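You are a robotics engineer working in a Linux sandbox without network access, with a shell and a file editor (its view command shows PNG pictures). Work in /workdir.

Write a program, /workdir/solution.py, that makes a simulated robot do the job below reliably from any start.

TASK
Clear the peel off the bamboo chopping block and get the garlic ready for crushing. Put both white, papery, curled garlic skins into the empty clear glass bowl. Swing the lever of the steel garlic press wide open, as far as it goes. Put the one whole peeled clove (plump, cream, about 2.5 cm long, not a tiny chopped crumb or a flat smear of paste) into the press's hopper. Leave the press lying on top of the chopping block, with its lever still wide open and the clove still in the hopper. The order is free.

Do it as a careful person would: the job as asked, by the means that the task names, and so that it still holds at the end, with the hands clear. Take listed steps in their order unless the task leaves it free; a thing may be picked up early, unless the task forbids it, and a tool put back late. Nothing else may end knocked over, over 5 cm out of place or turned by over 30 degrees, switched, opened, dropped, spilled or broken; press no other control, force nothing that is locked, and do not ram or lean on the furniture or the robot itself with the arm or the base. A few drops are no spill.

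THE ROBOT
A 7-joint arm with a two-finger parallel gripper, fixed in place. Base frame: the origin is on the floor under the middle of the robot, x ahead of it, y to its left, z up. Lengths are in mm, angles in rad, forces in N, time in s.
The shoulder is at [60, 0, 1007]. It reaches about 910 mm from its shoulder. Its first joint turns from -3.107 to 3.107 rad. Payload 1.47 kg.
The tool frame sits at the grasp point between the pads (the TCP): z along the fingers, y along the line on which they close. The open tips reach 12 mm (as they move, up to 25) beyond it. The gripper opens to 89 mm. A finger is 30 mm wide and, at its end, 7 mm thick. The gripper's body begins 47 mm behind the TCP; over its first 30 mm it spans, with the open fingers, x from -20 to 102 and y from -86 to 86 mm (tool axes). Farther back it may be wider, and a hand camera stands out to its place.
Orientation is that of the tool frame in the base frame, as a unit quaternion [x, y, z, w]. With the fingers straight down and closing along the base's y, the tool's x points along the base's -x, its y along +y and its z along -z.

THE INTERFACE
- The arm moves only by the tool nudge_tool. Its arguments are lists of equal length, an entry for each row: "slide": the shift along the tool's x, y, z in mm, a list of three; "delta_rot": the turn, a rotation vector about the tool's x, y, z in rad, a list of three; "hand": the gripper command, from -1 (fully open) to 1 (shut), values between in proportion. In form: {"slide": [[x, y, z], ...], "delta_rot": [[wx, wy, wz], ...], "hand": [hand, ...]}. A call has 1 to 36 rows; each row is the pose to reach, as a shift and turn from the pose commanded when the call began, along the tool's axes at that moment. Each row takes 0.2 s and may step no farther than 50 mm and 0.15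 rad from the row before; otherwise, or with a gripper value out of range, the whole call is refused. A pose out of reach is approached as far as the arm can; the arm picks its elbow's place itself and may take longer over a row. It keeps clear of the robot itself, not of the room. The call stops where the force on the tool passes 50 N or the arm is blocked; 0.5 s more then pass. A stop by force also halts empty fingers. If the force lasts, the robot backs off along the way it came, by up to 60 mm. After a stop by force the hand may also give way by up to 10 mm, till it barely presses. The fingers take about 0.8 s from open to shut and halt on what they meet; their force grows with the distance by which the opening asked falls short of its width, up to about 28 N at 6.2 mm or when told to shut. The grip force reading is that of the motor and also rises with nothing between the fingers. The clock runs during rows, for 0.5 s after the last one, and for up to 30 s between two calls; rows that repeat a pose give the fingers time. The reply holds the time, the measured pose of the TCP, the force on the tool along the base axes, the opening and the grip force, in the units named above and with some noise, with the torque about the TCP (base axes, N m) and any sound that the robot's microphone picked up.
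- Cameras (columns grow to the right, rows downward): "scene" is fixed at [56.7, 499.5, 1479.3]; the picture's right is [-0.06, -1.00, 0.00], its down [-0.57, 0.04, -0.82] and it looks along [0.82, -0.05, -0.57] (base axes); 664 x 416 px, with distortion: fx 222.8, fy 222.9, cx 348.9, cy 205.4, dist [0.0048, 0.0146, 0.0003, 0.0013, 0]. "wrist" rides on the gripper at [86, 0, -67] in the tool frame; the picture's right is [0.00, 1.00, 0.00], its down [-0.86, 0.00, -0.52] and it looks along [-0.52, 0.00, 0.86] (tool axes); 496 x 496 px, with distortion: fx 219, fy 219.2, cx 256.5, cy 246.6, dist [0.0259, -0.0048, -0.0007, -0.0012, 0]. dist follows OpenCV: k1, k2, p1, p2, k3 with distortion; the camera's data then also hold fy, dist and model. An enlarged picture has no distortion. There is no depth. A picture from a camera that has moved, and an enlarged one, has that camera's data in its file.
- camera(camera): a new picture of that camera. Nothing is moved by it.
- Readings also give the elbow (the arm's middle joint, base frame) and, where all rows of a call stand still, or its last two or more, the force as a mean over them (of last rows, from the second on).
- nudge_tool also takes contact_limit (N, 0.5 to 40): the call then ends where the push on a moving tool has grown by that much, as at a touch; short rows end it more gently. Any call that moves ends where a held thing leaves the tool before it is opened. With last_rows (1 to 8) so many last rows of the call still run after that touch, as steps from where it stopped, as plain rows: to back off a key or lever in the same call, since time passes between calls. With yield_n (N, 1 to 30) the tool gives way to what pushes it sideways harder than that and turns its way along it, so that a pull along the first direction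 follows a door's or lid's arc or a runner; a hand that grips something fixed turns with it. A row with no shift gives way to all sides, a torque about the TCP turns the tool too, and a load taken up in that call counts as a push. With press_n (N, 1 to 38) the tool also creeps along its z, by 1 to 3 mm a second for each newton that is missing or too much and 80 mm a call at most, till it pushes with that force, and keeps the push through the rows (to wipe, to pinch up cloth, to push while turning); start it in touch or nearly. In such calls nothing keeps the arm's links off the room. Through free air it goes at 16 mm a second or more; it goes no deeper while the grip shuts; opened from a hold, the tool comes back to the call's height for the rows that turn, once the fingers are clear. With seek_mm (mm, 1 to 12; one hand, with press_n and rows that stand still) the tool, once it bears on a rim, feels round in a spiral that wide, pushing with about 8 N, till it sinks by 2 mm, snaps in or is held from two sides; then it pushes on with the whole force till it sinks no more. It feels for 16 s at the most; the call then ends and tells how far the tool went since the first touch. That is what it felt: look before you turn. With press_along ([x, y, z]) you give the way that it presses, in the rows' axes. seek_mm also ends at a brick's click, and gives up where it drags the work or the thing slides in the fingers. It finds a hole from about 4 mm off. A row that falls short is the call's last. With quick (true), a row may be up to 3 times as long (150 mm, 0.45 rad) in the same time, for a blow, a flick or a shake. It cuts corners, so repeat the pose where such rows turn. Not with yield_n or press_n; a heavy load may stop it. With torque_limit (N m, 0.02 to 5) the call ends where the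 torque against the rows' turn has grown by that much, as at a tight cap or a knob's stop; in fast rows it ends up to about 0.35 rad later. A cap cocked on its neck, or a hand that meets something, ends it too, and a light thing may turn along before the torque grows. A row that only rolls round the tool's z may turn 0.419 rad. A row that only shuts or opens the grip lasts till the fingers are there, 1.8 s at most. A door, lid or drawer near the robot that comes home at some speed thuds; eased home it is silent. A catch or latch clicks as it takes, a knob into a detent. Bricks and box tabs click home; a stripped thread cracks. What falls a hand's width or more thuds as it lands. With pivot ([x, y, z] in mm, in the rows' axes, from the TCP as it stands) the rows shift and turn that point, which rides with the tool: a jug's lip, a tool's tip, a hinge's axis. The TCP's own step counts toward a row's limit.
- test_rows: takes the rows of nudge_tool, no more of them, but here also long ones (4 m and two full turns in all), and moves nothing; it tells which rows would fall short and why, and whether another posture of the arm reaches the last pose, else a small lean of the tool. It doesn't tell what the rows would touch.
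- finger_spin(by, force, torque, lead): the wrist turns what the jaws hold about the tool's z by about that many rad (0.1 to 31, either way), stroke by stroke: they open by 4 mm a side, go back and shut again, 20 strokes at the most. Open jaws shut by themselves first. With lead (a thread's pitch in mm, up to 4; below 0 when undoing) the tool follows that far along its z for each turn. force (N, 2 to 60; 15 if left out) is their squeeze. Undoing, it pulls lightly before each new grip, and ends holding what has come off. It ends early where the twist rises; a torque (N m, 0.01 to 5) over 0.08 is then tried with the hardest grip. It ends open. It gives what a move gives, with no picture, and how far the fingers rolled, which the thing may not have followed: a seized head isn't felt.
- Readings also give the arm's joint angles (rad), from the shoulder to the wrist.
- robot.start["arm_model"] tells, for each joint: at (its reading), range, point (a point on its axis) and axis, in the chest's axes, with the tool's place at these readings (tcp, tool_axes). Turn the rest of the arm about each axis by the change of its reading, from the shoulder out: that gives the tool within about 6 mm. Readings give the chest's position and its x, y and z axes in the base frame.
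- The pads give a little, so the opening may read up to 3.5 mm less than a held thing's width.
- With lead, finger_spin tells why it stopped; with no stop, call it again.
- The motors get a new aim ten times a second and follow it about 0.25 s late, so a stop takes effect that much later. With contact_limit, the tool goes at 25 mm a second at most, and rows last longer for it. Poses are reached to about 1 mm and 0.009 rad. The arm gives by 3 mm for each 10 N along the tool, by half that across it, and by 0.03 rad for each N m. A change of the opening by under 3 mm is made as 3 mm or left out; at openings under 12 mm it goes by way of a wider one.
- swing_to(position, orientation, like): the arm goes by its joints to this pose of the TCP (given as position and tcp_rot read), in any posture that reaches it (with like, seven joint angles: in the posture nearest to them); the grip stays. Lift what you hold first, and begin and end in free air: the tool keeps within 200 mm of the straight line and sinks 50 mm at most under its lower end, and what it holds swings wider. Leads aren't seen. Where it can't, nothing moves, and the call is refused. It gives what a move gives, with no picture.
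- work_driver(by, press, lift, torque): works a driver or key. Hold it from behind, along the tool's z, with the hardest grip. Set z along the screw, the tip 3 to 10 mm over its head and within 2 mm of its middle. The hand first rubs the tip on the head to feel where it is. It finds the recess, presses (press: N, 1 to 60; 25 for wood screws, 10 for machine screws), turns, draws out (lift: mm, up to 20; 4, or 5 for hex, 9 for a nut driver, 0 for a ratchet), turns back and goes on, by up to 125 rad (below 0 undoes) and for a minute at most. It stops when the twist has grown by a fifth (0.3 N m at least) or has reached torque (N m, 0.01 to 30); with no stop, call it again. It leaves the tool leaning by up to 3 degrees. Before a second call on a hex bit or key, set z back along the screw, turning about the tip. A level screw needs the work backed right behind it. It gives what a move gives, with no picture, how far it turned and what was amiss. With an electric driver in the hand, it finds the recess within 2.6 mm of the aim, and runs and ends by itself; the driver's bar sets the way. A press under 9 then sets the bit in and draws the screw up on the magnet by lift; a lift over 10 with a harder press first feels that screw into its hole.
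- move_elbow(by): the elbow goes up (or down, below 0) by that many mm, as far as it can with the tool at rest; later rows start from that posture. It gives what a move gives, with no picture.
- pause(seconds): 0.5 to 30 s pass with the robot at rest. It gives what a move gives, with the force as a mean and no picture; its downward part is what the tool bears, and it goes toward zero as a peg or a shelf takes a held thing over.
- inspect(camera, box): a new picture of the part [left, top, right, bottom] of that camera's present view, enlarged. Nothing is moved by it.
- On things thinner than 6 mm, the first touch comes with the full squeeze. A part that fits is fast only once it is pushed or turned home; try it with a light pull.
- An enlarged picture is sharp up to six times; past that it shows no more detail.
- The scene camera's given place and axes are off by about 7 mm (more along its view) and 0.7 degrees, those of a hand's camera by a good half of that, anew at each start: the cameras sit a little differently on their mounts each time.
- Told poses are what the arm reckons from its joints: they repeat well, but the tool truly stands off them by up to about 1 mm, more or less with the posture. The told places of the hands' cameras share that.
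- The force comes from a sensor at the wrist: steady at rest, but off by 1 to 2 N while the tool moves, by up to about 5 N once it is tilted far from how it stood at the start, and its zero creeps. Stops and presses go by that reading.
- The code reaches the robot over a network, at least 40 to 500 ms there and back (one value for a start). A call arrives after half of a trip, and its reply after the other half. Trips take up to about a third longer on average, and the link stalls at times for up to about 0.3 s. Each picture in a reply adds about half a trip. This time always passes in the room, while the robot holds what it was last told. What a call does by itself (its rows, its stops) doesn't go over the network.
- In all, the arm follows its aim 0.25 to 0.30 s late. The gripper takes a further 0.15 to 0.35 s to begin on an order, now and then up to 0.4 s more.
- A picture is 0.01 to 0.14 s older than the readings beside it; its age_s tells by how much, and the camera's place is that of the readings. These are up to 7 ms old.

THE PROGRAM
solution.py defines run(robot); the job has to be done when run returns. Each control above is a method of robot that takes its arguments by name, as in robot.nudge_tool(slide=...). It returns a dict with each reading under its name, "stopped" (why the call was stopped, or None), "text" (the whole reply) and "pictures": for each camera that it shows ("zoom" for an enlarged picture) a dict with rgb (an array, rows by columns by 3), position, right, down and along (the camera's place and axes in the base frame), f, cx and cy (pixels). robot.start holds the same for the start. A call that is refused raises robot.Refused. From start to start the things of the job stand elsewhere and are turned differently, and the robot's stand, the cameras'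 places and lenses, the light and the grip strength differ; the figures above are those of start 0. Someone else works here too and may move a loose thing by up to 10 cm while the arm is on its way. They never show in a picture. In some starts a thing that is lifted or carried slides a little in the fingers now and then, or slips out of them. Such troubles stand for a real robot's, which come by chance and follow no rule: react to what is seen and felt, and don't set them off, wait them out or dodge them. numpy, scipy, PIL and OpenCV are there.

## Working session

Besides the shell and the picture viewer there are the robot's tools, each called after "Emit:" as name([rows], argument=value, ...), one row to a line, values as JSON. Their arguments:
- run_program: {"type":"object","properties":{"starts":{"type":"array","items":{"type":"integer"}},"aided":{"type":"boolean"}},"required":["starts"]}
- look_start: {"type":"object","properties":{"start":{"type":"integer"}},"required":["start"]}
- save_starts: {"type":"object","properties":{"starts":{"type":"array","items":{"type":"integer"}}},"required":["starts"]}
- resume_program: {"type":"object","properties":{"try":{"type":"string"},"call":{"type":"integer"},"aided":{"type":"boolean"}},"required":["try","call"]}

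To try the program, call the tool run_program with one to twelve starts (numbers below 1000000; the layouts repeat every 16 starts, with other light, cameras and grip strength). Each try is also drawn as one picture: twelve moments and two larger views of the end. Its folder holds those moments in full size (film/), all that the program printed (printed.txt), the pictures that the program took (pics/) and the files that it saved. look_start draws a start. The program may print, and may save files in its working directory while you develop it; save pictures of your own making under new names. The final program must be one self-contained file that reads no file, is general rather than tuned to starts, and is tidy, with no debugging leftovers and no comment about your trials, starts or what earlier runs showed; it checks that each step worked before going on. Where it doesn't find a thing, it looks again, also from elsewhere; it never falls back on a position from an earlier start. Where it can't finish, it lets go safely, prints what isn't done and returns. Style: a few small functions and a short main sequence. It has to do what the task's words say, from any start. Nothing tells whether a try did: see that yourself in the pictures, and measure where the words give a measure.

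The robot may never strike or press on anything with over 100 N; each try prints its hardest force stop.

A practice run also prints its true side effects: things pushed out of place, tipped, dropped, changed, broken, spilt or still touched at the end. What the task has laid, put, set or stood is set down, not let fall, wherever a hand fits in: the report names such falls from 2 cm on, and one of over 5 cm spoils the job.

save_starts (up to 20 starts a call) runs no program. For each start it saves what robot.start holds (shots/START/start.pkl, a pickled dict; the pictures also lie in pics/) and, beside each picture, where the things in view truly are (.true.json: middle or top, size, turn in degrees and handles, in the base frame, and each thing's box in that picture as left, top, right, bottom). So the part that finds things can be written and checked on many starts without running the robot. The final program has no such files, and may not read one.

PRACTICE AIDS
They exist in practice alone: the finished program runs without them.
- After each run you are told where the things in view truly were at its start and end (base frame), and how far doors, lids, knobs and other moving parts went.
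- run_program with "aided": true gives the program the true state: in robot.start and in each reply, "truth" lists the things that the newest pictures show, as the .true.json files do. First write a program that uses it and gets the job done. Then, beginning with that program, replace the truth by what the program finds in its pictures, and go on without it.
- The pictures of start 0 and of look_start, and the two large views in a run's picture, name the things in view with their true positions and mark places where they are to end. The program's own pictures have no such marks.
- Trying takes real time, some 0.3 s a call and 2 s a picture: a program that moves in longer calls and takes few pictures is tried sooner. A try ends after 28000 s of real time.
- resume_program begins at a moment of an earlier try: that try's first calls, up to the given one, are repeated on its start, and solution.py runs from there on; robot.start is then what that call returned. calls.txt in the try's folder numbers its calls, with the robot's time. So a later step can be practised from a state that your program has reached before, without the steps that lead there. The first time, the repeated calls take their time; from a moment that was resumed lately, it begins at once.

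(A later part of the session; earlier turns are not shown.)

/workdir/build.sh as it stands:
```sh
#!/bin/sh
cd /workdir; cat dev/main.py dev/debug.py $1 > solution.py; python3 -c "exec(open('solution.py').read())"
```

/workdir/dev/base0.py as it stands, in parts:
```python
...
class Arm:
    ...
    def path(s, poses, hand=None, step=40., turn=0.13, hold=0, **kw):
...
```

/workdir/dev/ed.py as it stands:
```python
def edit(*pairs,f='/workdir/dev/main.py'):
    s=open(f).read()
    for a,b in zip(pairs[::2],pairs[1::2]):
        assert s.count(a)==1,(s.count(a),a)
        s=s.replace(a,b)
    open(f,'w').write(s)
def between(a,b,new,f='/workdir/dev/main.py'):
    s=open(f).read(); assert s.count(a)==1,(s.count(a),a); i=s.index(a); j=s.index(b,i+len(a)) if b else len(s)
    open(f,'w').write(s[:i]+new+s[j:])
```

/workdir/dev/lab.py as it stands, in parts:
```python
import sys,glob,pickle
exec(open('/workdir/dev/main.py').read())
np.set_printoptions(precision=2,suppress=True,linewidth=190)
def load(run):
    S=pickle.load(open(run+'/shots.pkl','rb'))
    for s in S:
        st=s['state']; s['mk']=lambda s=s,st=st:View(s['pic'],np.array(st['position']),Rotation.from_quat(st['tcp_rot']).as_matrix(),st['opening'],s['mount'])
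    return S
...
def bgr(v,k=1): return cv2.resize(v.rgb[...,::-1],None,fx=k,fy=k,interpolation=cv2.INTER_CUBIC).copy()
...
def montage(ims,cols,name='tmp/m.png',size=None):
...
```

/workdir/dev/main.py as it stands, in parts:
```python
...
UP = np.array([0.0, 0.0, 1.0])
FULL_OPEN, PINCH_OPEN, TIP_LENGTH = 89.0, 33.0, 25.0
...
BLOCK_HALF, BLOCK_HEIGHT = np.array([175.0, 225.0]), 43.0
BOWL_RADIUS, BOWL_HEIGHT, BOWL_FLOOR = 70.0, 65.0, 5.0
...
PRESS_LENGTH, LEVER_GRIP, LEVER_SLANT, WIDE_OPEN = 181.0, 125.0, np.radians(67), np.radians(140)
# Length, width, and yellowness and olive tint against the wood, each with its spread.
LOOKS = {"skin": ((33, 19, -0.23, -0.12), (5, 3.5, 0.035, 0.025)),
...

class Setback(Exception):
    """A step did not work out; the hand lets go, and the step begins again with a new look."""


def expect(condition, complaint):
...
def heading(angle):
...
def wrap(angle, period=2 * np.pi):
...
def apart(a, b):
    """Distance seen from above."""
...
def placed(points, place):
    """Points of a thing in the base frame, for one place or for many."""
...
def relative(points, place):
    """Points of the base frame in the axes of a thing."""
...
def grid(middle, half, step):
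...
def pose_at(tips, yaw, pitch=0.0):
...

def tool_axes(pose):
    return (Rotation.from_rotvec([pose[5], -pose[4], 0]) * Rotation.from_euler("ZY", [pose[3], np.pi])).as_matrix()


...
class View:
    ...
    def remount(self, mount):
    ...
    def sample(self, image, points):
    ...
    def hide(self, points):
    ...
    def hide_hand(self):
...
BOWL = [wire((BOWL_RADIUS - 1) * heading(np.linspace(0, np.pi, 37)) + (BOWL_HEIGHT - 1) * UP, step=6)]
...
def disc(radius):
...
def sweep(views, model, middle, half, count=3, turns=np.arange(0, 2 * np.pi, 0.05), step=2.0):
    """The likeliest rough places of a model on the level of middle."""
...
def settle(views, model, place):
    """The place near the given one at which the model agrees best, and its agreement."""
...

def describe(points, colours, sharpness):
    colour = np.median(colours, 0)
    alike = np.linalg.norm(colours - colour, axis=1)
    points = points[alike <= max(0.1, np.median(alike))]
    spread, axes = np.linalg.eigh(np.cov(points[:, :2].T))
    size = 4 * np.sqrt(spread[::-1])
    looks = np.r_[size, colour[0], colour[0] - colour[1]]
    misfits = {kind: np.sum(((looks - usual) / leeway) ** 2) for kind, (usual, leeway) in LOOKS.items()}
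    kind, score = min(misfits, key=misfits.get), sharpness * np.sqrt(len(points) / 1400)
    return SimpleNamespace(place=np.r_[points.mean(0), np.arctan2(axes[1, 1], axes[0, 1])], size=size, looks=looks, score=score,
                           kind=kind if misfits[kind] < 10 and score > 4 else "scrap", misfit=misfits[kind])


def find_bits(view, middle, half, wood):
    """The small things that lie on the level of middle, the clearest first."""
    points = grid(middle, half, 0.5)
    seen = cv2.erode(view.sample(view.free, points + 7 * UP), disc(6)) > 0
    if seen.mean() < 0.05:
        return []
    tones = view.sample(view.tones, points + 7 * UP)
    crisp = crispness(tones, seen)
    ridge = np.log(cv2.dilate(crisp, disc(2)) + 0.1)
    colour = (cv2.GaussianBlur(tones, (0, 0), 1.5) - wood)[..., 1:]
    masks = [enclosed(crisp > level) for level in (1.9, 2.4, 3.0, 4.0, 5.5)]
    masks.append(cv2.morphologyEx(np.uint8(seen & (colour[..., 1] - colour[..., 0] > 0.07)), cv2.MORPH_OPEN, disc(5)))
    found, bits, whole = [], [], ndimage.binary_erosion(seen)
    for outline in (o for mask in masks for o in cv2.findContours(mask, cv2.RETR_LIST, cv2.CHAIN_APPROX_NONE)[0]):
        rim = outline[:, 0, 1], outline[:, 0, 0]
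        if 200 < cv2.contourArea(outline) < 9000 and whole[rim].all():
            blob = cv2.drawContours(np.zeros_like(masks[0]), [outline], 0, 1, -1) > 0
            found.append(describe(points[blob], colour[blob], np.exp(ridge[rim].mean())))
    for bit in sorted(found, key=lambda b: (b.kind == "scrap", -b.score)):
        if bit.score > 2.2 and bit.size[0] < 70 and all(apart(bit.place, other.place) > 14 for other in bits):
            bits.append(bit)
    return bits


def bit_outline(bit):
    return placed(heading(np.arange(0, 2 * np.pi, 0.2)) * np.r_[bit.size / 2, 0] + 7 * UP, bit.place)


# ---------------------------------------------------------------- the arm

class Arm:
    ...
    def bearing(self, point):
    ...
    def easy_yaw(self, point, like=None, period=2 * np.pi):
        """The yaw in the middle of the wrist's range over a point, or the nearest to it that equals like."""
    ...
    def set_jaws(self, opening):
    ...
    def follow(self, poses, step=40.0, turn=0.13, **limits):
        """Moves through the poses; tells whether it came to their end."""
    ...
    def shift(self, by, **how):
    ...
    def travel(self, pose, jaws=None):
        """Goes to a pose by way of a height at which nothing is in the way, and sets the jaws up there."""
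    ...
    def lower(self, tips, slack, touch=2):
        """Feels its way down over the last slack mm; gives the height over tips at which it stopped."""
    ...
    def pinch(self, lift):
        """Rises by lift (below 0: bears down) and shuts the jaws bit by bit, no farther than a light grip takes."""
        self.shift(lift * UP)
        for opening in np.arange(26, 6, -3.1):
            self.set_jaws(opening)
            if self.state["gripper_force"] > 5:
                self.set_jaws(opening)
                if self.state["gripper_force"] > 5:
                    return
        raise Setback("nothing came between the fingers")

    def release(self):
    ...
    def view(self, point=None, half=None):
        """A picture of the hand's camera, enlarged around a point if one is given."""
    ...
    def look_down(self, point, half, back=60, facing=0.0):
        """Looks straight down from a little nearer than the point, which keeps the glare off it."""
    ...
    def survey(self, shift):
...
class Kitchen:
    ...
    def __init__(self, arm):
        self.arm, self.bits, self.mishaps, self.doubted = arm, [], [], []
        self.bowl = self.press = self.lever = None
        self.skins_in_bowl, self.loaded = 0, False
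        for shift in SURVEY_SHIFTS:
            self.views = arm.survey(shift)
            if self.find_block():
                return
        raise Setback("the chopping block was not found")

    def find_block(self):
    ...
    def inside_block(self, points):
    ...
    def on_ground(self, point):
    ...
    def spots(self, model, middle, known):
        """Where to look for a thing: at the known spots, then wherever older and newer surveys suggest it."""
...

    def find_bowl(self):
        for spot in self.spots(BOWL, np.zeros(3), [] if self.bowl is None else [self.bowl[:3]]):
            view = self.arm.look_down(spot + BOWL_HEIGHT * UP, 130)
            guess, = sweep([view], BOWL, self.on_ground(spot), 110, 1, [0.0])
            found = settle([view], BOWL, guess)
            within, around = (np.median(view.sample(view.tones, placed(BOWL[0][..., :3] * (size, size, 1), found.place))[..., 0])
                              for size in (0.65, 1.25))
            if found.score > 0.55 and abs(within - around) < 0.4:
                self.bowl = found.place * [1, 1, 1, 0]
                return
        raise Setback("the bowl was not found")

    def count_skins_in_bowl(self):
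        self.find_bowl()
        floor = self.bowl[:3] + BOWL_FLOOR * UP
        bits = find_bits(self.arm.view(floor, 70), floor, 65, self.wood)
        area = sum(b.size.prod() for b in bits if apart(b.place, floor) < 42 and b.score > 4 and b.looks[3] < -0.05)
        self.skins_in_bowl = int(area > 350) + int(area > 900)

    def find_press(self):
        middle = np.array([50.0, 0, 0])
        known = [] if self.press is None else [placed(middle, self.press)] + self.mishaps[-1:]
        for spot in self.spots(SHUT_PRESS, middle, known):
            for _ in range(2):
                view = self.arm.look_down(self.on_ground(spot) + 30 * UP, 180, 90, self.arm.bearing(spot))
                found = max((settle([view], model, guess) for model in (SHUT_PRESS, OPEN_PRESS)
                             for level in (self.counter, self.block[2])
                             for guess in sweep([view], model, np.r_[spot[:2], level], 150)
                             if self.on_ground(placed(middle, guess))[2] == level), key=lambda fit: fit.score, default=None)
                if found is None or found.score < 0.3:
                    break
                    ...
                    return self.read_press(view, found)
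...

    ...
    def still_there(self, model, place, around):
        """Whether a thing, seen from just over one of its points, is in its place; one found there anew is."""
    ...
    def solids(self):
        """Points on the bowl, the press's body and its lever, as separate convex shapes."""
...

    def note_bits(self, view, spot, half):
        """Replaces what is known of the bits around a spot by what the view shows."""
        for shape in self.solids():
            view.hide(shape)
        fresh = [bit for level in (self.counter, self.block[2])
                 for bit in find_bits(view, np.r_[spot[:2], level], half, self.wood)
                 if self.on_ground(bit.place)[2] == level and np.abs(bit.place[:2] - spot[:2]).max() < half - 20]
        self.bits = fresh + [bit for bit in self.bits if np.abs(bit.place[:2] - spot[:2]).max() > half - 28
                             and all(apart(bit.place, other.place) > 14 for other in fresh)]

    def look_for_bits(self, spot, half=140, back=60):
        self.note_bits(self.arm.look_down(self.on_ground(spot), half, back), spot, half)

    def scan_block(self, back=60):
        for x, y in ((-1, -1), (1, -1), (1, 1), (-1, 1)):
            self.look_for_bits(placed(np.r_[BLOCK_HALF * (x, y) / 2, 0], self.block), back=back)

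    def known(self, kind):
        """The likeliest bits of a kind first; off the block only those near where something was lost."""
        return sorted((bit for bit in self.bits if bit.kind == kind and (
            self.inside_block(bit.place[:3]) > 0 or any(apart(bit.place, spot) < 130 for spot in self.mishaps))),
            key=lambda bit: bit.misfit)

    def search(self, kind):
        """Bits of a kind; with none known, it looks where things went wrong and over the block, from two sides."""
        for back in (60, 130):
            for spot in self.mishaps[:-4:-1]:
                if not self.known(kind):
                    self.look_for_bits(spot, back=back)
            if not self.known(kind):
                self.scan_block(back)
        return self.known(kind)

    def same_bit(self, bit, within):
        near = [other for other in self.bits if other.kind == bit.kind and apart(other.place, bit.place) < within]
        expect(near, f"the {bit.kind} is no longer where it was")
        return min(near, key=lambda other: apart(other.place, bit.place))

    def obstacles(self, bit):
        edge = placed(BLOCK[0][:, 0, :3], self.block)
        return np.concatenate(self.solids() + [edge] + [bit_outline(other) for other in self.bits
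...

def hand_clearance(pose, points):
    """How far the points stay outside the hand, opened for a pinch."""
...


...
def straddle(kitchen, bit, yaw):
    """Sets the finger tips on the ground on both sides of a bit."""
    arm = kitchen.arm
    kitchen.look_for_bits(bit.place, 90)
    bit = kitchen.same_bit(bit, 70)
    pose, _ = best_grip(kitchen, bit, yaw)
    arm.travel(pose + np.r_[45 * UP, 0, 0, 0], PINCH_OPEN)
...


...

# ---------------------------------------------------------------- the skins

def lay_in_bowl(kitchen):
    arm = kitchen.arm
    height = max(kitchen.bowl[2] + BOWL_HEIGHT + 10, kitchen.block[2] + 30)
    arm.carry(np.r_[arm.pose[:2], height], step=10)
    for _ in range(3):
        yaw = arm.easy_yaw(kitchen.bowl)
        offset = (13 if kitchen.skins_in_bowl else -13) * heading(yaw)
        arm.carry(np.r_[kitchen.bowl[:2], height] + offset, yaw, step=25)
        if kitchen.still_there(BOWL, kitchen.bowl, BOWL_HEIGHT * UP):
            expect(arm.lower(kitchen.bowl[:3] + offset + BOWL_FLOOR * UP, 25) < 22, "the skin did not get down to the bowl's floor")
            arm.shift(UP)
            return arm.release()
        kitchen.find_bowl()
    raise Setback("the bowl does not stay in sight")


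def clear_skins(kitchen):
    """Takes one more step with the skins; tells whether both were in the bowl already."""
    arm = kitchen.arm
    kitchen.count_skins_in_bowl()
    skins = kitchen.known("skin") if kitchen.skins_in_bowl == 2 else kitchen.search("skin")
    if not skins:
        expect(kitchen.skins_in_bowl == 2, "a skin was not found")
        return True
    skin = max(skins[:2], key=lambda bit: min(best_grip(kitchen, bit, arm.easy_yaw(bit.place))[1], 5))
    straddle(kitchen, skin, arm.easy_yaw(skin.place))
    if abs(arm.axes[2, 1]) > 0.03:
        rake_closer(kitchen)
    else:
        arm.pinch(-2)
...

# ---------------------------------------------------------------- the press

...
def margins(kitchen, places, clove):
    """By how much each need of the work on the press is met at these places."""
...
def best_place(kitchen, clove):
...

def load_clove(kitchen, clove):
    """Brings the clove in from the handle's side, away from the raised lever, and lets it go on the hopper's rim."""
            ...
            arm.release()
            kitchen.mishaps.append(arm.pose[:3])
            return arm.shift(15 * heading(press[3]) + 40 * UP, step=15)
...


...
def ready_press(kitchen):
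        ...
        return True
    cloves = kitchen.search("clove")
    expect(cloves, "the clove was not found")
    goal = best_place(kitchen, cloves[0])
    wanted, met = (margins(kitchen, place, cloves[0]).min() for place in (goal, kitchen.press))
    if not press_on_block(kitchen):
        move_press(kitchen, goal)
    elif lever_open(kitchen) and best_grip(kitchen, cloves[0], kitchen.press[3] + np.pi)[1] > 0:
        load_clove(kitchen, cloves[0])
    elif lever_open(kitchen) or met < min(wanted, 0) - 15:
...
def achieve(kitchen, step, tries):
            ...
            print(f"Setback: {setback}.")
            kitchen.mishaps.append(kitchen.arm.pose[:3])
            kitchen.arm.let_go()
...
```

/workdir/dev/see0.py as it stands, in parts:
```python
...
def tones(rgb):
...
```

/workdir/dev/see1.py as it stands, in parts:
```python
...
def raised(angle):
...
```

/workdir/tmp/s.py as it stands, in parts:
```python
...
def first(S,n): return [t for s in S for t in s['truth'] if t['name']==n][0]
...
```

```bash
cd /workdir && cat > tmp/a.py <<'E'
exec(open('/workdir/dev/lab.py').read())
S=load('runs/022_start131')
for i,s in enumerate(S): print(i,s['tag'],s['stack'],None if s['point'] is None else s['point'][:3].round(),s['half'],round(s['t'])) if 8<i<42 else 0
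montage([bgr(S[i]['mk']()) for i in (1,23,24,31,32,33)],3)
E
python3 tmp/a.py
```

```text
9 count_skins_in_bowl ['achieve', 'clear_skins', 'count_skins_in_bowl'] [ 627. -132.  886.] 70 48
10 straddle ['achieve', 'clear_skins', 'straddle'] [562. 234. 924.] 90 53
11 straddle ['achieve', 'clear_skins', 'straddle'] [562. 232. 924.] 60 59
12 find_bowl ['clear_skins', 'count_skins_in_bowl', 'find_bowl'] [ 627. -132.  946.] 130 88
13 count_skins_in_bowl ['achieve', 'clear_skins', 'count_skins_in_bowl'] [ 627. -132.  886.] 70 88
14 straddle ['achieve', 'clear_skins', 'straddle'] [672. 281. 924.] 90 94
15 straddle ['achieve', 'clear_skins', 'straddle'] [673. 280. 924.] 60 100
16 find_bowl ['clear_skins', 'count_skins_in_bowl', 'find_bowl'] [ 627. -132.  946.] 130 126
17 count_skins_in_bowl ['achieve', 'clear_skins', 'count_skins_in_bowl'] [ 628. -132.  886.] 70 126
18 search ['achieve', 'clear_skins', 'search'] [675. 280. 924.] 140 132
19 straddle ['achieve', 'clear_skins', 'straddle'] [674. 278. 924.] 90 136
20 straddle ['achieve', 'clear_skins', 'straddle'] [674. 278. 924.] 60 142
21 find_bowl ['clear_skins', 'count_skins_in_bowl', 'find_bowl'] [ 628. -132.  946.] 130 170
22 count_skins_in_bowl ['achieve', 'clear_skins', 'count_skins_in_bowl'] [ 628. -132.  886.] 70 170
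23 search ['achieve', 'clear_skins', 'search'] [676. 279. 924.] 140 174
24 straddle ['achieve', 'clear_skins', 'straddle'] [676. 277. 924.] 90 178
25 straddle ['achieve', 'clear_skins', 'straddle'] [675. 277. 924.] 60 183
26 still_there ['clear_skins', 'lay_in_bowl', 'still_there'] [ 628. -132.  946.] 110 207
27 find_bowl ['clear_skins', 'count_skins_in_bowl', 'find_bowl'] [ 628. -132.  946.] 130 224
28 count_skins_in_bowl ['achieve', 'clear_skins', 'count_skins_in_bowl'] [ 627. -132.  886.] 70 224
29 search ['achieve', 'clear_skins', 'search'] [676. 279. 924.] 140 228
30 straddle ['achieve', 'clear_skins', 'straddle'] [749. 337. 881.] 90 232
31 straddle ['achieve', 'clear_skins', 'straddle'] [742. 340. 881.] 60 236
32 rake_closer ['achieve', 'clear_skins', 'rake_closer'] [713. 311. 881.] 90 252
33 find_bowl ['clear_skins', 'count_skins_in_bowl', 'find_bowl'] [ 627. -132.  946.] 130 256
34 count_skins_in_bowl ['achieve', 'clear_skins', 'count_skins_in_bowl'] [ 628. -132.  886.] 70 256
35 search ['achieve', 'clear_skins', 'search'] [676. 279. 924.] 140 261
36 straddle ['achieve', 'clear_skins', 'straddle'] [742. 338. 881.] 90 265
37 find_bowl ['clear_skins', 'count_skins_in_bowl', 'find_bowl'] [ 628. -132.  946.] 130 272
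38 count_skins_in_bowl ['achieve', 'clear_skins', 'count_skins_in_bowl'] [ 628. -132.  886.] 70 272
39 search ['achieve', 'clear_skins', 'search'] [656. 338. 924.] 140 277
40 straddle ['achieve', 'clear_skins', 'straddle'] [753. 338. 881.] 90 281
41 straddle ['achieve', 'clear_skins', 'straddle'] [737. 340. 881.] 60 286
```

View /workdir/tmp/m.png

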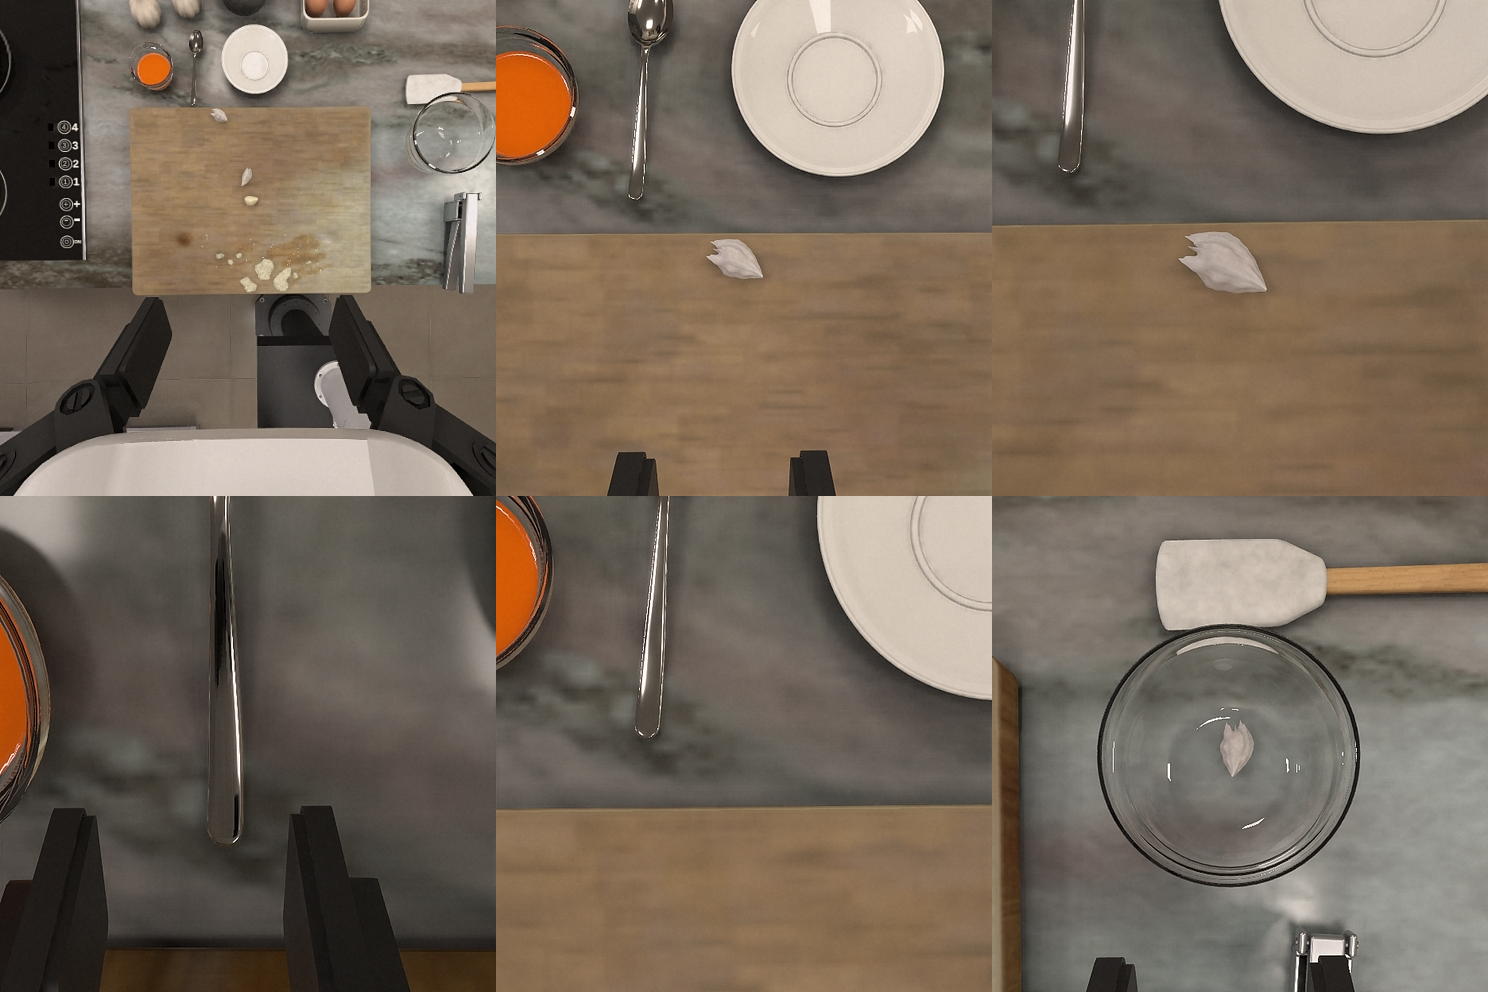

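```bash
cd /workdir && nproc && cat > tmp/feat.py <<'E'
exec(open('/workdir/dev/lab.py').read())
from multiprocessing import Pool
import os
src=open('/workdir/dev/main.py').read()
i=src.index('def describe'); j=src.index('def bit_outline')
code=src[i:j].replace("found.append(describe(points[blob], colour[blob], np.exp(ridge[rim].mean())))","found.append(describe(points[blob], colour[blob], np.exp(ridge[rim].mean()))); found[-1].x=extra(blob,outline,tones-wood,crisp,found[-1])")
def extra(blob,outline,t,crisp,b):
    inner=cv2.erode(np.uint8(blob),disc(4))>0
    if not inner.any(): inner=blob
    ring=(cv2.dilate(np.uint8(blob),disc(20))>0)&~(cv2.dilate(np.uint8(blob),disc(8))>0)
    hull=cv2.contourArea(cv2.convexHull(outline))
    return np.array([np.median(t[blob][:,0]),np.median(t[blob][:,0])-np.median(t[ring][:,0]),cv2.contourArea(outline)/hull,np.std(t[inner][:,0]),np.median(t[blob][:,1])-np.median(t[ring][:,1]),np.median(crisp[ring]),np.percentile(crisp[ring],90)])
exec(code)
def job(r):
    S=load(r); out=[]
    for n,s in enumerate(S):
        if s['tag'] not in('scan_block','straddle','search','rake_closer'): continue
        v=s['mk'](); k=s['kitchen']; half=55 if s['half']==60 else s['half']
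        ts=[t for t in s['truth'] if 'centre' in t and 'garlic' in t['name'] and 'press' not in t['name']]
        for level in(k['counter'],k['block'][2]):
            for b in find_bits(v,np.r_[s['point'][:2],level],half,k['wood']):
                on=np.min(BLOCK_HALF-np.abs(relative(b.place[:3],k['block'])[:2]))>0
                if on!=(level==k['block'][2]) or np.abs(b.place[:2]-s['point'][:2]).max()>half-20: continue
                t=min(ts,key=lambda t:apart(b.place,np.array(t['centre']))) if ts else None
                lab=t['name'] if t and apart(b.place,np.array(t['centre']))<12 else ('?' if not s['truth'] else 'none')
                out.append(dict(run=r,n=n,half=s['half'],lab=lab,on=on,**b.__dict__))
    return out
if __name__=='__main__':
    cv2.setNumThreads(1)
    R=sorted(r for r in glob.glob('runs/0*') if r[5:8]>='018' and os.path.exists(r+'/shots.pkl'))
    with Pool(4) as p: O=sum(p.map(job,R),[])
    pickle.dump(O,open('tmp/feat.pkl','wb'))
E
time python3 tmp/feat.py; cat > tmp/b.py <<'E'
import pickle,numpy as np
np.set_printoptions(precision=2,suppress=True,linewidth=190)
O=pickle.load(open('tmp/feat.pkl','rb'))
from collections import Counter
print(Counter((o['lab'],o['kind'],o['on']) for o in O))
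for lab,kind in(('garlic skin','skin'),('peeled garlic clove','clove'),('garlic paste','clove'),('none','skin'),('none','clove')):
    X=np.array([np.r_[o['looks'],o['misfit'],o['score'],o['x']] for o in O if o['lab']==lab and o['kind']==kind])
    if len(X): print(lab,kind,len(X)); print(np.percentile(X,[0,3,50,97,100],axis=0))
for o in O:
    if o['lab']=='?' and o['kind']!='scrap' and not o['on']: print(o['run'][5:],o['n'],o['kind'],o['place'][:2].round(),np.r_[o['looks'],o['misfit'],o['score'],o['x']])
E
python3 tmp/b.py
```

```text
2
Counter({('peeled garlic clove', 'clove', np.True_): 109, ('garlic skin', 'skin', np.True_): 105, ('?', 'clove', np.True_): 87, ('?', 'scrap', np.True_): 83, ('crumb of garlic', 'scrap', np.True_): 78, ('?', 'skin', np.True_): 77, ('?', 'scrap', np.False_): 66, ('none', 'scrap', np.False_): 57, ('garlic paste', 'scrap', np.True_): 51, ('garlic paste', 'clove', np.True_): 35, ('none', 'scrap', np.True_): 34, ('?', 'skin', np.False_): 16, ('none', 'skin', np.False_): 5, ('peeled garlic clove', 'scrap', np.True_): 1})
garlic skin skin 105
[[25.61 14.22 -0.25 -0.14  0.15  4.99 -0.08  0.08  0.93  0.04 -0.29  0.6   1.  ]
 [29.52 14.59 -0.25 -0.14  0.39  6.42 -0.03  0.13  0.95  0.05 -0.29  0.7   1.09]
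 [31.9  18.55 -0.22 -0.12  1.32 13.47  0.22  0.38  0.96  0.08 -0.23  0.93  1.47]
 [35.72 20.61 -0.18 -0.08  6.11 24.48  0.37  0.52  0.98  0.13 -0.09  1.05  3.  ]
 [38.06 20.95 -0.18 -0.07  7.52 26.98  0.41  0.61  0.98  0.27 -0.08  1.08  3.21]]
peeled garlic clove clove 109
[[17.67 13.38 -0.06  0.02  0.29  7.   -0.02  0.28  0.96  0.09 -0.08  0.68  1.14]
 [20.98 16.59 -0.06  0.02  0.49  7.92  0.07  0.29  0.97  0.1  -0.08  0.7   1.16]
 [26.45 18.89 -0.05  0.03  1.24 13.3   0.18  0.37  0.98  0.13 -0.07  0.87  1.31]
 [27.82 20.1  -0.03  0.04  6.54 20.08  0.31  0.43  0.98  0.19 -0.06  1.01  1.57]
 [28.23 20.35 -0.03  0.05  9.83 22.26  0.4   0.46  0.98  0.2  -0.05  1.05  1.6 ]]
garlic paste clove 35
[[22.86 14.73 -0.13 -0.02  6.15  4.27  0.07  0.36  0.94  0.04 -0.14  0.64  1.09]
 [25.52 15.03 -0.13 -0.02  6.67  4.97  0.13  0.39  0.94  0.04 -0.14  0.68  1.72]
 [30.86 19.98 -0.12 -0.01  8.43  8.66  0.26  0.41  0.96  0.06 -0.13  0.9   2.52]
 [32.09 21.66 -0.11 -0.    9.91 12.79  0.37  0.57  0.98  0.2  -0.08  1.07  4.15]
 [32.12 21.75 -0.1  -0.    9.93 13.3   0.38  0.58  0.98  0.21 -0.    1.55  4.49]]
none skin 5
[[18.94 13.11 -0.27 -0.14  2.21  6.4  -0.88 -0.11  0.8   0.05 -0.24  1.1   2.43]
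 [19.78 13.28 -0.27 -0.14  2.78  6.77 -0.84 -0.11  0.82  0.05 -0.21  1.1   2.44]
 [27.48 17.79 -0.23 -0.12  7.54 10.34 -0.5  -0.01  0.95  0.11 -0.01  1.48  5.34]
 [36.51 25.14 -0.16 -0.08  9.76 17.71  0.22  0.43  0.97  0.56  0.01  1.77  7.67]
 [36.8  25.33 -0.16 -0.08  9.78 18.46  0.32  0.48  0.97  0.57  0.01  1.79  7.77]]
022_start131 23 skin [743. 338.] [36.11  9.18 -0.22 -0.11  8.52 12.96 -0.25  0.03  0.91  0.32  0.01  1.33  7.34]
022_start131 29 skin [749. 337.] [38.47  9.01 -0.22 -0.11  9.53 13.45 -0.2   0.08  0.88  0.31  0.01  1.3   5.09]
022_start131 30 skin [742. 340.] [31.8   9.05 -0.2  -0.1   9.15  7.8  -0.45 -0.08  0.85  0.11  0.02  0.98  3.67]
022_start131 31 skin [738. 340.] [32.69 10.11 -0.18 -0.09  9.4   8.82 -0.72 -0.04  0.91  0.29  0.03  0.96  2.03]
022_start131 35 skin [742. 338.] [33.38  9.53 -0.22 -0.11  7.52 12.33 -0.26 -0.    0.92  0.35  0.01  1.42  6.84]
022_start131 39 skin [753. 338.] [30.38  9.65 -0.21 -0.11  7.9  17.94 -0.36 -0.05  0.94  0.11  0.02  1.31  4.29]
022_start131 39 skin [737. 234.] [24.94 11.38 -0.25 -0.13  7.94  5.71 -0.79 -0.36  0.92  0.25 -0.01  1.09  6.4 ]
022_start131 40 skin [737. 340.] [31.84  8.97 -0.2  -0.1   9.78  8.95 -0.4  -0.07  0.91  0.14  0.03  0.99  2.35]
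022_start131 41 skin [737. 339.] [30.85 10.35 -0.18 -0.09  9.55  8.06 -0.71 -0.04  0.94  0.33  0.03  0.88  1.97]
022_start131 50 skin [748. 338.] [38.87  9.41 -0.22 -0.11  9.13 14.63 -0.28  0.08  0.89  0.3   0.01  1.35  5.89]
022_start131 51 skin [742. 340.] [36.57  9.24 -0.2  -0.1   9.23  8.28 -0.42 -0.09  0.88  0.11  0.02  0.99  2.77]
022_start131 52 skin [737. 339.] [29.96 10.13 -0.18 -0.09  9.99  7.73 -0.75 -0.03  0.94  0.37  0.03  0.95  2.02]
022_start131 56 skin [736. 233.] [27.1   9.99 -0.25 -0.13  8.37  6.8  -0.74 -0.31  0.85  0.26 -0.    1.11  5.3 ]
022_start131 60 skin [736. 235.] [27.02 12.09 -0.25 -0.13  5.72  6.12 -0.71 -0.25  0.93  0.24 -0.01  1.04  5.07]
022_start131 65 skin [737. 233.] [36.   10.91 -0.25 -0.13  6.19  6.86 -0.72 -0.3   0.82  0.35 -0.01  1.08  4.05]
022_start419 4 skin [321.  71.] [27.05 14.57 -0.28 -0.14  5.85 14.86 -0.88  0.02  0.94  0.46 -0.01  1.4   7.45]
real	1m7.684s
user	2m4.936s
sys	0m3.:00s
```

```bash
cd /workdir && cp dev/main.py dev/main_022.py && cat > tmp/e.py <<'E'
exec(open('/workdir/dev/ed.py').read())
between('# Length, width, and yellowness','\n\nclass Setback','''# Length, width, and brightness, yellowness and olive tint against the wood, each with its spread.
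LOOKS = {"skin": ((32, 18, 0.2, -0.22, -0.12), (5, 3.5, 0.16, 0.035, 0.025)),
         "clove": ((25.5, 18.5, 0.18, -0.05, 0.03), (3.5, 2.2, 0.16, 0.02, 0.018))}
''')
between('def describe(','def find_bits','''def describe(points, tones, sharpness):
    light, yellow, red = np.median(tones, 0)
    unlike = np.linalg.norm(tones[:, 1:] - (yellow, red), axis=1)
    points = points[unlike <= max(0.1, np.median(unlike))]
    spread, axes = np.linalg.eigh(np.cov(points[:, :2].T))
    size = 4 * np.sqrt(spread[::-1])
    looks = np.r_[size, light, yellow, yellow - red]
    misfits = {kind: np.sum(((looks - usual) / leeway) ** 2) for kind, (usual, leeway) in LOOKS.items()}
    kind, score = min(misfits, key=misfits.get), sharpness * np.sqrt(len(points) / 1400)
    return SimpleNamespace(place=np.r_[points.mean(0), np.arctan2(axes[1, 1], axes[0, 1])], size=size, looks=looks,
                           score=score, misfit=misfits[kind], kind=kind if misfits[kind] < 11 and score > 4 else "scrap")


''')
edit('''    colour = (cv2.GaussianBlur(tones, (0, 0), 1.5) - wood)[..., 1:]
''','''    tones = cv2.GaussianBlur(tones, (0, 0), 1.5) - wood
''','(colour[..., 1] - colour[..., 0] > 0.07)','(tones[..., 2] - tones[..., 1] > 0.07)',
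'describe(points[blob], colour[blob],','describe(points[blob], tones[blob],',
'b.looks[3] < -0.05','b.looks[4] < -0.05')
edit('''# ---------------------------------------------------------------- the arm
''','''def likeness(bit, view, earlier):
    """How closely an earlier view shows the same pattern in the place of a bit, from -1 to 1."""
    patterns = []
    for source, margin, blur in ((view, 4, 1.5), (earlier, 8, 0.5)):
        points = placed(grid(5 * UP, bit.size / 2 + margin, 1), bit.place)
        if not source.sample(source.free, points).all():
            return 0.0
        patterns.append(cv2.GaussianBlur(source.sample(source.tones, points)[..., 0], (0, 0), blur))
    return cv2.matchTemplate(*patterns[::-1], cv2.TM_CCOEFF_NORMED).max()


# ---------------------------------------------------------------- the arm
''')
E
python3 tmp/e.py && cat > tmp/feat.py <<'E'
exec(open('/workdir/dev/lab.py').read())
from multiprocessing import Pool
import os
def job(r):
    S=load(r); out=[]; first=[s['mk']() for s in S[:4]]
    mount=S[4]['mount']
    for v in first: v.remount(mount); v.hide_hand()
    for n,s in enumerate(S):
        if s['tag'] not in('scan_block','straddle','search','rake_closer'): continue
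        v=s['mk'](); k=s['kitchen']; half=55 if s['half']==60 else s['half']
        ts=[t for t in s['truth'] if 'centre' in t and 'garlic' in t['name'] and 'press' not in t['name']]
        for level in(k['counter'],k['block'][2]):
            for b in find_bits(v,np.r_[s['point'][:2],level],half,k['wood']):
                on=np.min(BLOCK_HALF-np.abs(relative(b.place[:3],k['block'])[:2]))>0
                if on!=(level==k['block'][2]) or np.abs(b.place[:2]-s['point'][:2]).max()>half-20: continue
                t=min(ts,key=lambda t:apart(b.place,np.array(t['centre']))) if ts else None
                lab=t['name'] if t and apart(b.place,np.array(t['centre']))<12 else ('?' if not s['truth'] else 'none')
                out.append(dict(run=r,n=n,half=s['half'],lab=lab,on=on,x=[likeness(b,v,e) for e in first],**b.__dict__))
    return out
if __name__=='__main__':
    cv2.setNumThreads(1)
    R=sorted(r for r in glob.glob('runs/0*') if r[5:8]>=(sys.argv[1] if sys.argv[1:] else '018') and os.path.exists(r+'/shots.pkl'))
    with Pool(2) as p: O=sum(p.map(job,R),[])
    pickle.dump(O,open('tmp/feat.pkl','wb'))
E
python3 tmp/feat.py; cat > tmp/b.py <<'E'
import pickle,numpy as np
np.set_printoptions(precision=2,suppress=True,linewidth=190)
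O=pickle.load(open('tmp/feat.pkl','rb'))
from collections import Counter
print(Counter((o['lab'],o['kind'],bool(o['on'])) for o in O))
for lab,kind in(('garlic skin','skin'),('peeled garlic clove','clove'),('garlic paste','clove'),('?','skin'),('?','clove')):
    X=np.array([np.r_[o['looks'],o['misfit'],o['score'],max(o['x'])] for o in O if o['lab']==lab and o['kind']==kind and o['on']])
    if len(X): print(lab,kind,len(X)); print(np.percentile(X,[0,3,50,97,100],axis=0))
for o in O:
    if (o['kind']!='scrap' and not o['on']) or (o['kind']=='scrap' and o['lab'] in('garlic skin','peeled garlic clove')): print(o['run'][5:],o['n'],o['lab'],o['kind'],o['place'][:2].round(),np.r_[o['looks'],o['misfit'],o['score']],np.array(o['x']))
print('off-block scraps likeness',np.percentile([max(o['x']) for o in O if not o['on']],[5,25,50,75]))
print('paste misfit',np.percentile([o['misfit'] for o in O if o['lab']=='garlic paste'],[0,5,25,50]))
E
python3 tmp/b.py
```

```text
Counter({('peeled garlic clove', 'clove', True): 109, ('garlic skin', 'skin', True): 105, ('?', 'scrap', True): 102, ('garlic paste', 'scrap', True): 86, ('?', 'scrap', False): 83, ('crumb of garlic', 'scrap', True): 78, ('?', 'skin', True): 77, ('?', 'clove', True): 68, ('none', 'scrap', False): 61, ('none', 'scrap', True): 34, ('peeled garlic clove', 'scrap', True): 1, ('none', 'skin', False): 1})
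garlic skin skin 105
[[25.61 14.22 -0.1  -0.25 -0.14  0.42  4.99  0.  ]
 [29.52 14.59 -0.04 -0.25 -0.14  0.61  6.42  0.  ]
 [31.9  18.55  0.21 -0.22 -0.12  1.72 13.47  0.95]
 [35.72 20.61  0.36 -0.18 -0.08  6.84 24.48  0.98]
 [38.06 20.95  0.4  -0.18 -0.07  8.59 26.98  0.99]]
peeled garlic clove clove 109
[[17.42 13.38 -0.05 -0.06  0.02  0.07  7.    0.  ]
 [20.98 16.4   0.04 -0.06  0.02  0.17  7.92  0.  ]
 [26.45 18.89  0.17 -0.05  0.03  0.59 13.3   0.95]
 [27.82 20.1   0.29 -0.03  0.04  4.04 20.08  0.98]
 [28.23 20.35  0.39 -0.03  0.05  7.47 22.26  0.98]]
? skin 77
[[28.66 14.5  -0.14 -0.25 -0.15  0.43  4.42  0.  ]
 [29.03 14.63 -0.02 -0.25 -0.15  0.65  5.63  0.82]
 [31.74 18.4   0.2  -0.23 -0.13  1.71 14.88  0.95]
 [36.76 20.29  0.33 -0.18 -0.08  7.29 22.98  0.98]
 [37.4  20.77  0.35 -0.17 -0.08  8.62 26.79  0.99]]
? clove 68
[[24.47 17.67  0.01 -0.06  0.02  0.03  6.82  0.88]
 [25.35 17.99  0.02 -0.06  0.02  0.11  8.52  0.89]
 [26.49 18.89  0.16 -0.05  0.03  0.51 14.65  0.96]
 [28.01 20.13  0.26 -0.04  0.04  2.01 21.18  0.98]
 [28.13 20.4   0.32 -0.03  0.05  2.71 22.6   0.98]]
018_start19 7 peeled garlic clove scrap [514. 231.] [18.86  9.97 -0.04 -0.03  0.04 22.12  3.71] [0.   0.97 0.95 0.  ]
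019_start18 5 none skin [642.  44.] [34.37 23.75  0.31 -0.24 -0.13  3.82 18.46] [0.25 0.83 0.68 0.21]
off-block scraps likeness [0.38 0.52 0.68 0.9 ]
paste misfit [16.45 23.04 24.91 37.42]
```

```bash
cd /workdir && cat > tmp/e.py <<'E'
exec(open('/workdir/dev/ed.py').read())
edit('''        self.arm, self.bits, self.mishaps, self.doubted = arm, [], [], []
''','''        self.arm, self.bits, self.mishaps, self.doubted, self.grips = arm, [], [], [], []
''','''            self.views = arm.survey(shift)
            if self.find_block():''','''            self.outset = self.views = arm.survey(shift)
            if self.find_block():''')
between('    def note_bits(','    def same_bit(','''    def note_bits(self, view, spot, half):
        """Replaces what is known of the bits around a spot; what lay off the block from the outset is no garlic."""
        for shape in self.solids():
            view.hide(shape)
        fresh = [bit for level in (self.counter, self.block[2])
                 for bit in find_bits(view, np.r_[spot[:2], level], half, self.wood)
                 if self.on_ground(bit.place)[2] == level and np.abs(bit.place[:2] - spot[:2]).max() < half - 20]
        for bit in fresh:
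            if bit.place[2] == self.counter and max(likeness(bit, view, earlier) for earlier in self.outset) > 0.7:
                bit.kind = "scrap"
        self.bits = fresh + [bit for bit in self.bits if np.abs(bit.place[:2] - spot[:2]).max() > half - 28
                             and all(apart(bit.place, other.place) > 14 for other in fresh)]

    def look_for_bits(self, spot, half=140, back=60):
        self.note_bits(self.arm.look_down(self.on_ground(spot), half, back), spot, half)

    def scan_block(self, back=60):
        for x, y in ((-1, -1), (1, -1), (1, 1), (-1, 1)):
            self.look_for_bits(placed(np.r_[BLOCK_HALF * (x, y) / 2, 0], self.block), back=back)

    def note_mishap(self):
        spot = self.arm.pose[:3]
        self.mishaps = [spot] + [other for other in self.mishaps if apart(other, spot) > 60]

    def known(self, kind, level):
        """The bits of a kind on one level, the likeliest first."""
        return sorted((bit for bit in self.bits if bit.kind == kind and bit.place[2] == level), key=lambda b: b.misfit)

    def search(self, kind):
        """Bits of a kind; with none known on the block, it looks where things went wrong and all over the block."""
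        for back in (60, 130):
            for spot in self.mishaps[:4]:
                if not self.known(kind, self.block[2]):
                    self.look_for_bits(spot, back=back)
            if not self.known(kind, self.block[2]):
                self.scan_block(back)
            found = self.known(kind, self.block[2]) or self.known(kind, self.counter)
            if found:
                return found
        raise Setback(f"no {kind} was found")

''')
edit('''        known = [] if self.press is None else [placed(middle, self.press)] + self.mishaps[-1:]''',
'''        known = [] if self.press is None else [placed(middle, self.press)] + self.mishaps[:1]''')
between('def hand_clearance(','# ---------------------------------------------------------------- the skins','''def hand_clearance(pose, opening, points):
    """How far the points stay outside the hand."""
    ahead, across, down = ((points - pose[:3]) @ tool_axes(pose)).T
    gaps = [np.abs(across) - opening / 2 - np.interp(-down, [0, 46, 60, 70], [7, 19, 38, 70]),
            ahead - np.interp(-down, [60, 70], [15, 102]), -ahead - np.interp(-down, [60, 90], [15, 55])]
    return np.min(np.max(gaps, 0)[down < -2], initial=99)


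def best_grip(kitchen, bit, yaw):
    """A grip clear of the bit's neighbours; if it can be, across its middle, near the yaw and not yet tried."""
    points, grips = kitchen.obstacles(bit), []
    for twist in np.arange(-np.pi, np.pi, np.pi / 18):
        opening = PINCH_OPEN + 15 * np.sin(twist) ** 2
        for along in (0, -4, 4, -8, 8):
            pose = pose_at(placed([along, 0, 0], bit.place), kitchen.arm.easy_yaw(bit.place, bit.place[3] + twist))
            clearance = hand_clearance(pose, opening, points)
            repeats = sum(apart(pose, old) < 3 and abs(wrap(pose[3] - old[3], np.pi)) < 0.1 for old in kitchen.grips)
            cost = (12 * abs(wrap(twist, np.pi)) + 0.4 * abs(along) + abs(pose[3] - yaw) + 2 * repeats
                    - min(clearance, 5) - 3 * min(clearance, 0))
            grips.append(SimpleNamespace(pose=pose, opening=opening, clearance=clearance, cost=cost))
    return min(grips, key=lambda grip: grip.cost)


def straddle(kitchen, bit, yaw):
    """Sets the finger tips on the ground on both sides of a bit."""
    arm = kitchen.arm
    kitchen.look_for_bits(bit.place, 90)
    bit = kitchen.same_bit(bit, 70)
    grip = best_grip(kitchen, bit, yaw)
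    arm.travel(raised(grip.pose, 45), grip.opening)
    kitchen.note_bits(arm.view(bit.place, 60), bit.place, 55)
    bit = kitchen.same_bit(bit, 6)
    grip = best_grip(kitchen, bit, grip.pose[3])
    expect(grip.clearance > -4, f"there is no room for the fingers around the {bit.kind}")
    kitchen.grips.append(grip.pose)
    arm.jaws = grip.opening
    arm.follow([raised(grip.pose, 45), raised(grip.pose, 30)], step=15)
    expect(arm.lower(grip.pose[:3], 12) < 5, f"the fingers landed on something beside the {bit.kind}")
    kitchen.bits = [other for other in kitchen.bits if other is not bit]


def rake_closer(kitchen):
    """Draws the straddled bit in with the outer finger, to where the hand can take it upright."""
    arm, points = kitchen.arm, kitchen.obstacles(None)
    inward = arm.bearing(arm.pose) + np.pi
    inward += wrap(arm.pose[3] + np.pi / 2 - inward, np.pi)
    ends = [pose_at(arm.pose[:3] + 55 * heading(inward + side), arm.pose[3]) for side in (0, -0.3, 0.3, -0.6, 0.6)]
    room = [min(hand_clearance(end, arm.jaws, points), kitchen.inside_block(end[:3]) - 15, 5) for end in ends]
    arm.follow([ends[np.argmax(room)]], step=4, contact_limit=10)
    arm.shift(3 * heading(inward + np.pi))
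    kitchen.look_for_bits(arm.pose, 90)


def pick_up(kitchen, bit, yaw, lift):
    """Tells whether the bit is in the fingers; one too far out for a level grip is only drawn closer."""
    straddle(kitchen, bit, yaw)
    if abs(kitchen.arm.axes[2, 1]) > 0.03 and bit.place[2] == kitchen.block[2]:
        rake_closer(kitchen)
    else:
        kitchen.arm.pinch(lift)
    return kitchen.arm.holding


''')
edit('''def tool_axes(pose):''','''def raised(pose, by):
    return pose + np.r_[by * UP, 0, 0, 0]


def tool_axes(pose):''',
'np.arange(26, 6, -3.1)','np.arange(self.jaws - 7, 6, -3.1)')
between('def lay_in_bowl(','# ---------------------------------------------------------------- the press','''def lay_in_bowl(kitchen):
    arm = kitchen.arm
    for _ in range(4):
        height, yaw = max(kitchen.bowl[2] + BOWL_HEIGHT + 10, kitchen.block[2] + 30), arm.easy_yaw(kitchen.bowl)
        spot = kitchen.bowl[:3] + BOWL_FLOOR * UP + (13 if kitchen.skins_in_bowl else -13) * heading(yaw)
        arm.carry(np.r_[arm.pose[:2], height], step=10)
        arm.carry(np.r_[spot[:2], height], yaw, step=25)
        if not kitchen.still_there(BOWL, kitchen.bowl, BOWL_HEIGHT * UP):
            kitchen.track_bowl()
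        elif arm.lower(spot, 25) < 22:
            arm.shift(UP)
            return arm.release()
    raise Setback("the skin did not get down to the bowl's floor")


def clear_skins(kitchen):
    """Takes one more step with the skins; tells whether both were in the bowl already."""
    arm = kitchen.arm
    kitchen.count_skins_in_bowl()
    skins = kitchen.known("skin", kitchen.block[2]) if kitchen.skins_in_bowl == 2 else kitchen.search("skin")
    if not skins:
        return True
    skin = min(skins[:2], key=lambda bit: best_grip(kitchen, bit, arm.easy_yaw(bit.place)).cost)
    if pick_up(kitchen, skin, arm.easy_yaw(skin.place), -2):
        lay_in_bowl(kitchen)
    return False


''')
between('    def find_bowl(self):','    def count_skins','''    def see_bowl(self, view, spot):
        """Tells whether the view shows a see-through bowl near the spot, and notes its place."""
        guess, = sweep([view], BOWL, self.on_ground(spot), 120, 1, [0.0])
        found = settle([view], BOWL, guess)
        rings = (placed(BOWL[0][..., :3] * (size, size, 1), found.place) for size in (0.65, 1.25))
        within, around = (np.median(view.sample(view.tones, ring)[..., 0]) for ring in rings)
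        seen = found.score > 0.55 and abs(within - around) < 0.4
        if seen:
            self.bowl = found.place * [1, 1, 1, 0]
        return seen

    def find_bowl(self):
        for spot in self.spots(BOWL, np.zeros(3), [] if self.bowl is None else [self.bowl[:3]]):
            if self.see_bowl(self.arm.look_down(spot + BOWL_HEIGHT * UP, 130), spot):
                return
        raise Setback("the bowl was not found")

    def track_bowl(self):
        """Finds the bowl again, if it can from where the hand is."""
        if not self.see_bowl(self.arm.view(), self.bowl):
            self.find_bowl()

''')
edit('''    arm = kitchen.arm
    straddle(kitchen, clove, arm.easy_yaw(kitchen.press, kitchen.press[3] + np.pi))
    arm.pinch(2)
''','''    arm = kitchen.arm
    if not pick_up(kitchen, clove, arm.easy_yaw(kitchen.press, kitchen.press[3] + np.pi), 2):
        return
''','kitchen.mishaps.append(arm.pose[:3])','kitchen.note_mishap()',
'''    cloves = kitchen.search("clove")
    expect(cloves, "the clove was not found")
    goal = best_place(kitchen, cloves[0])
    wanted, met = (margins(kitchen, place, cloves[0]).min() for place in (goal, kitchen.press))''','''    clove = kitchen.search("clove")[0]
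    goal = best_place(kitchen, clove)
    wanted, met = (margins(kitchen, place, clove).min() for place in (goal, kitchen.press))''',
'best_grip(kitchen, cloves[0], kitchen.press[3] + np.pi)[1] > 0','best_grip(kitchen, clove, kitchen.press[3] + np.pi).clearance > 0',
'load_clove(kitchen, cloves[0])','load_clove(kitchen, clove)',
'kitchen.mishaps.append(kitchen.arm.pose[:3])','kitchen.note_mishap()')
E
python3 tmp/e.py && cat > dev/inject.py <<'E'

# ======== fault injection for practice (not part of the final program) ========
# FAULTS: {layout key: {(function, nth carry in it, nth time): fraction of the way at which the jaws open}}
_carry=Arm.carry; COUNT={}
def carry(arm,tips,yaw=None,**how):
    fr=[f for f in traceback.extract_stack() if f.name in('lay_in_bowl','move_press','load_clove')][-1]
    if COUNT.get('fr')!=(fr.name,ENTERED[0]): COUNT['fr']=(fr.name,ENTERED[0]); COUNT['k']=0; COUNT[fr.name]=COUNT.get(fr.name,0)+1
    COUNT['k']+=1
    rule=FAULTS.get((fr.name,COUNT[fr.name],COUNT['k']))
    if rule is not None:
        a=arm.pose; b=np.r_[tips,a[3] if yaw is None else yaw]
        f=rule(a[:3],b[:3]) if callable(rule) else rule
        _carry(arm,a[:3]+f*(b[:3]-a[:3]),a[3]+f*(b[3]-a[3]),**how)
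        j=arm.jaws; arm.set_jaws(arm.state['opening']+14); arm.set_jaws(arm.jaws)
        print('   INJECTED drop at',arm.pose[:4].round(1),'inside block',KIT.inside_block(arm.pose[:3]).round())
        raise Setback('injected')
    return _carry(arm,tips,yaw,**how)
Arm.carry=carry; ENTERED=[0]
def _count(name):
    f=globals()[name]
    def g(*a,**k): ENTERED[0]+=1; return f(*a,**k)
    globals()[name]=g
for n in('lay_in_bowl','move_press','load_clove'): _count(n)
def at_edge(d):
    def rule(a,b):
        f=np.linspace(0,1,200); x=KIT.inside_block(a+f[:,None]*(b-a))
        return f[np.argmin(np.abs(x-d))]
    return rule
E
cat dev/inject.py > tmp/f1.py; cat >> tmp/f1.py <<'E'
FAULTS={('lay_in_bowl',1,2):at_edge(-25),('move_press',1,2):at_edge(10),('load_clove',1,4):0.7}
E
./build.sh tmp/f1.py
```

```text
(no output)
```

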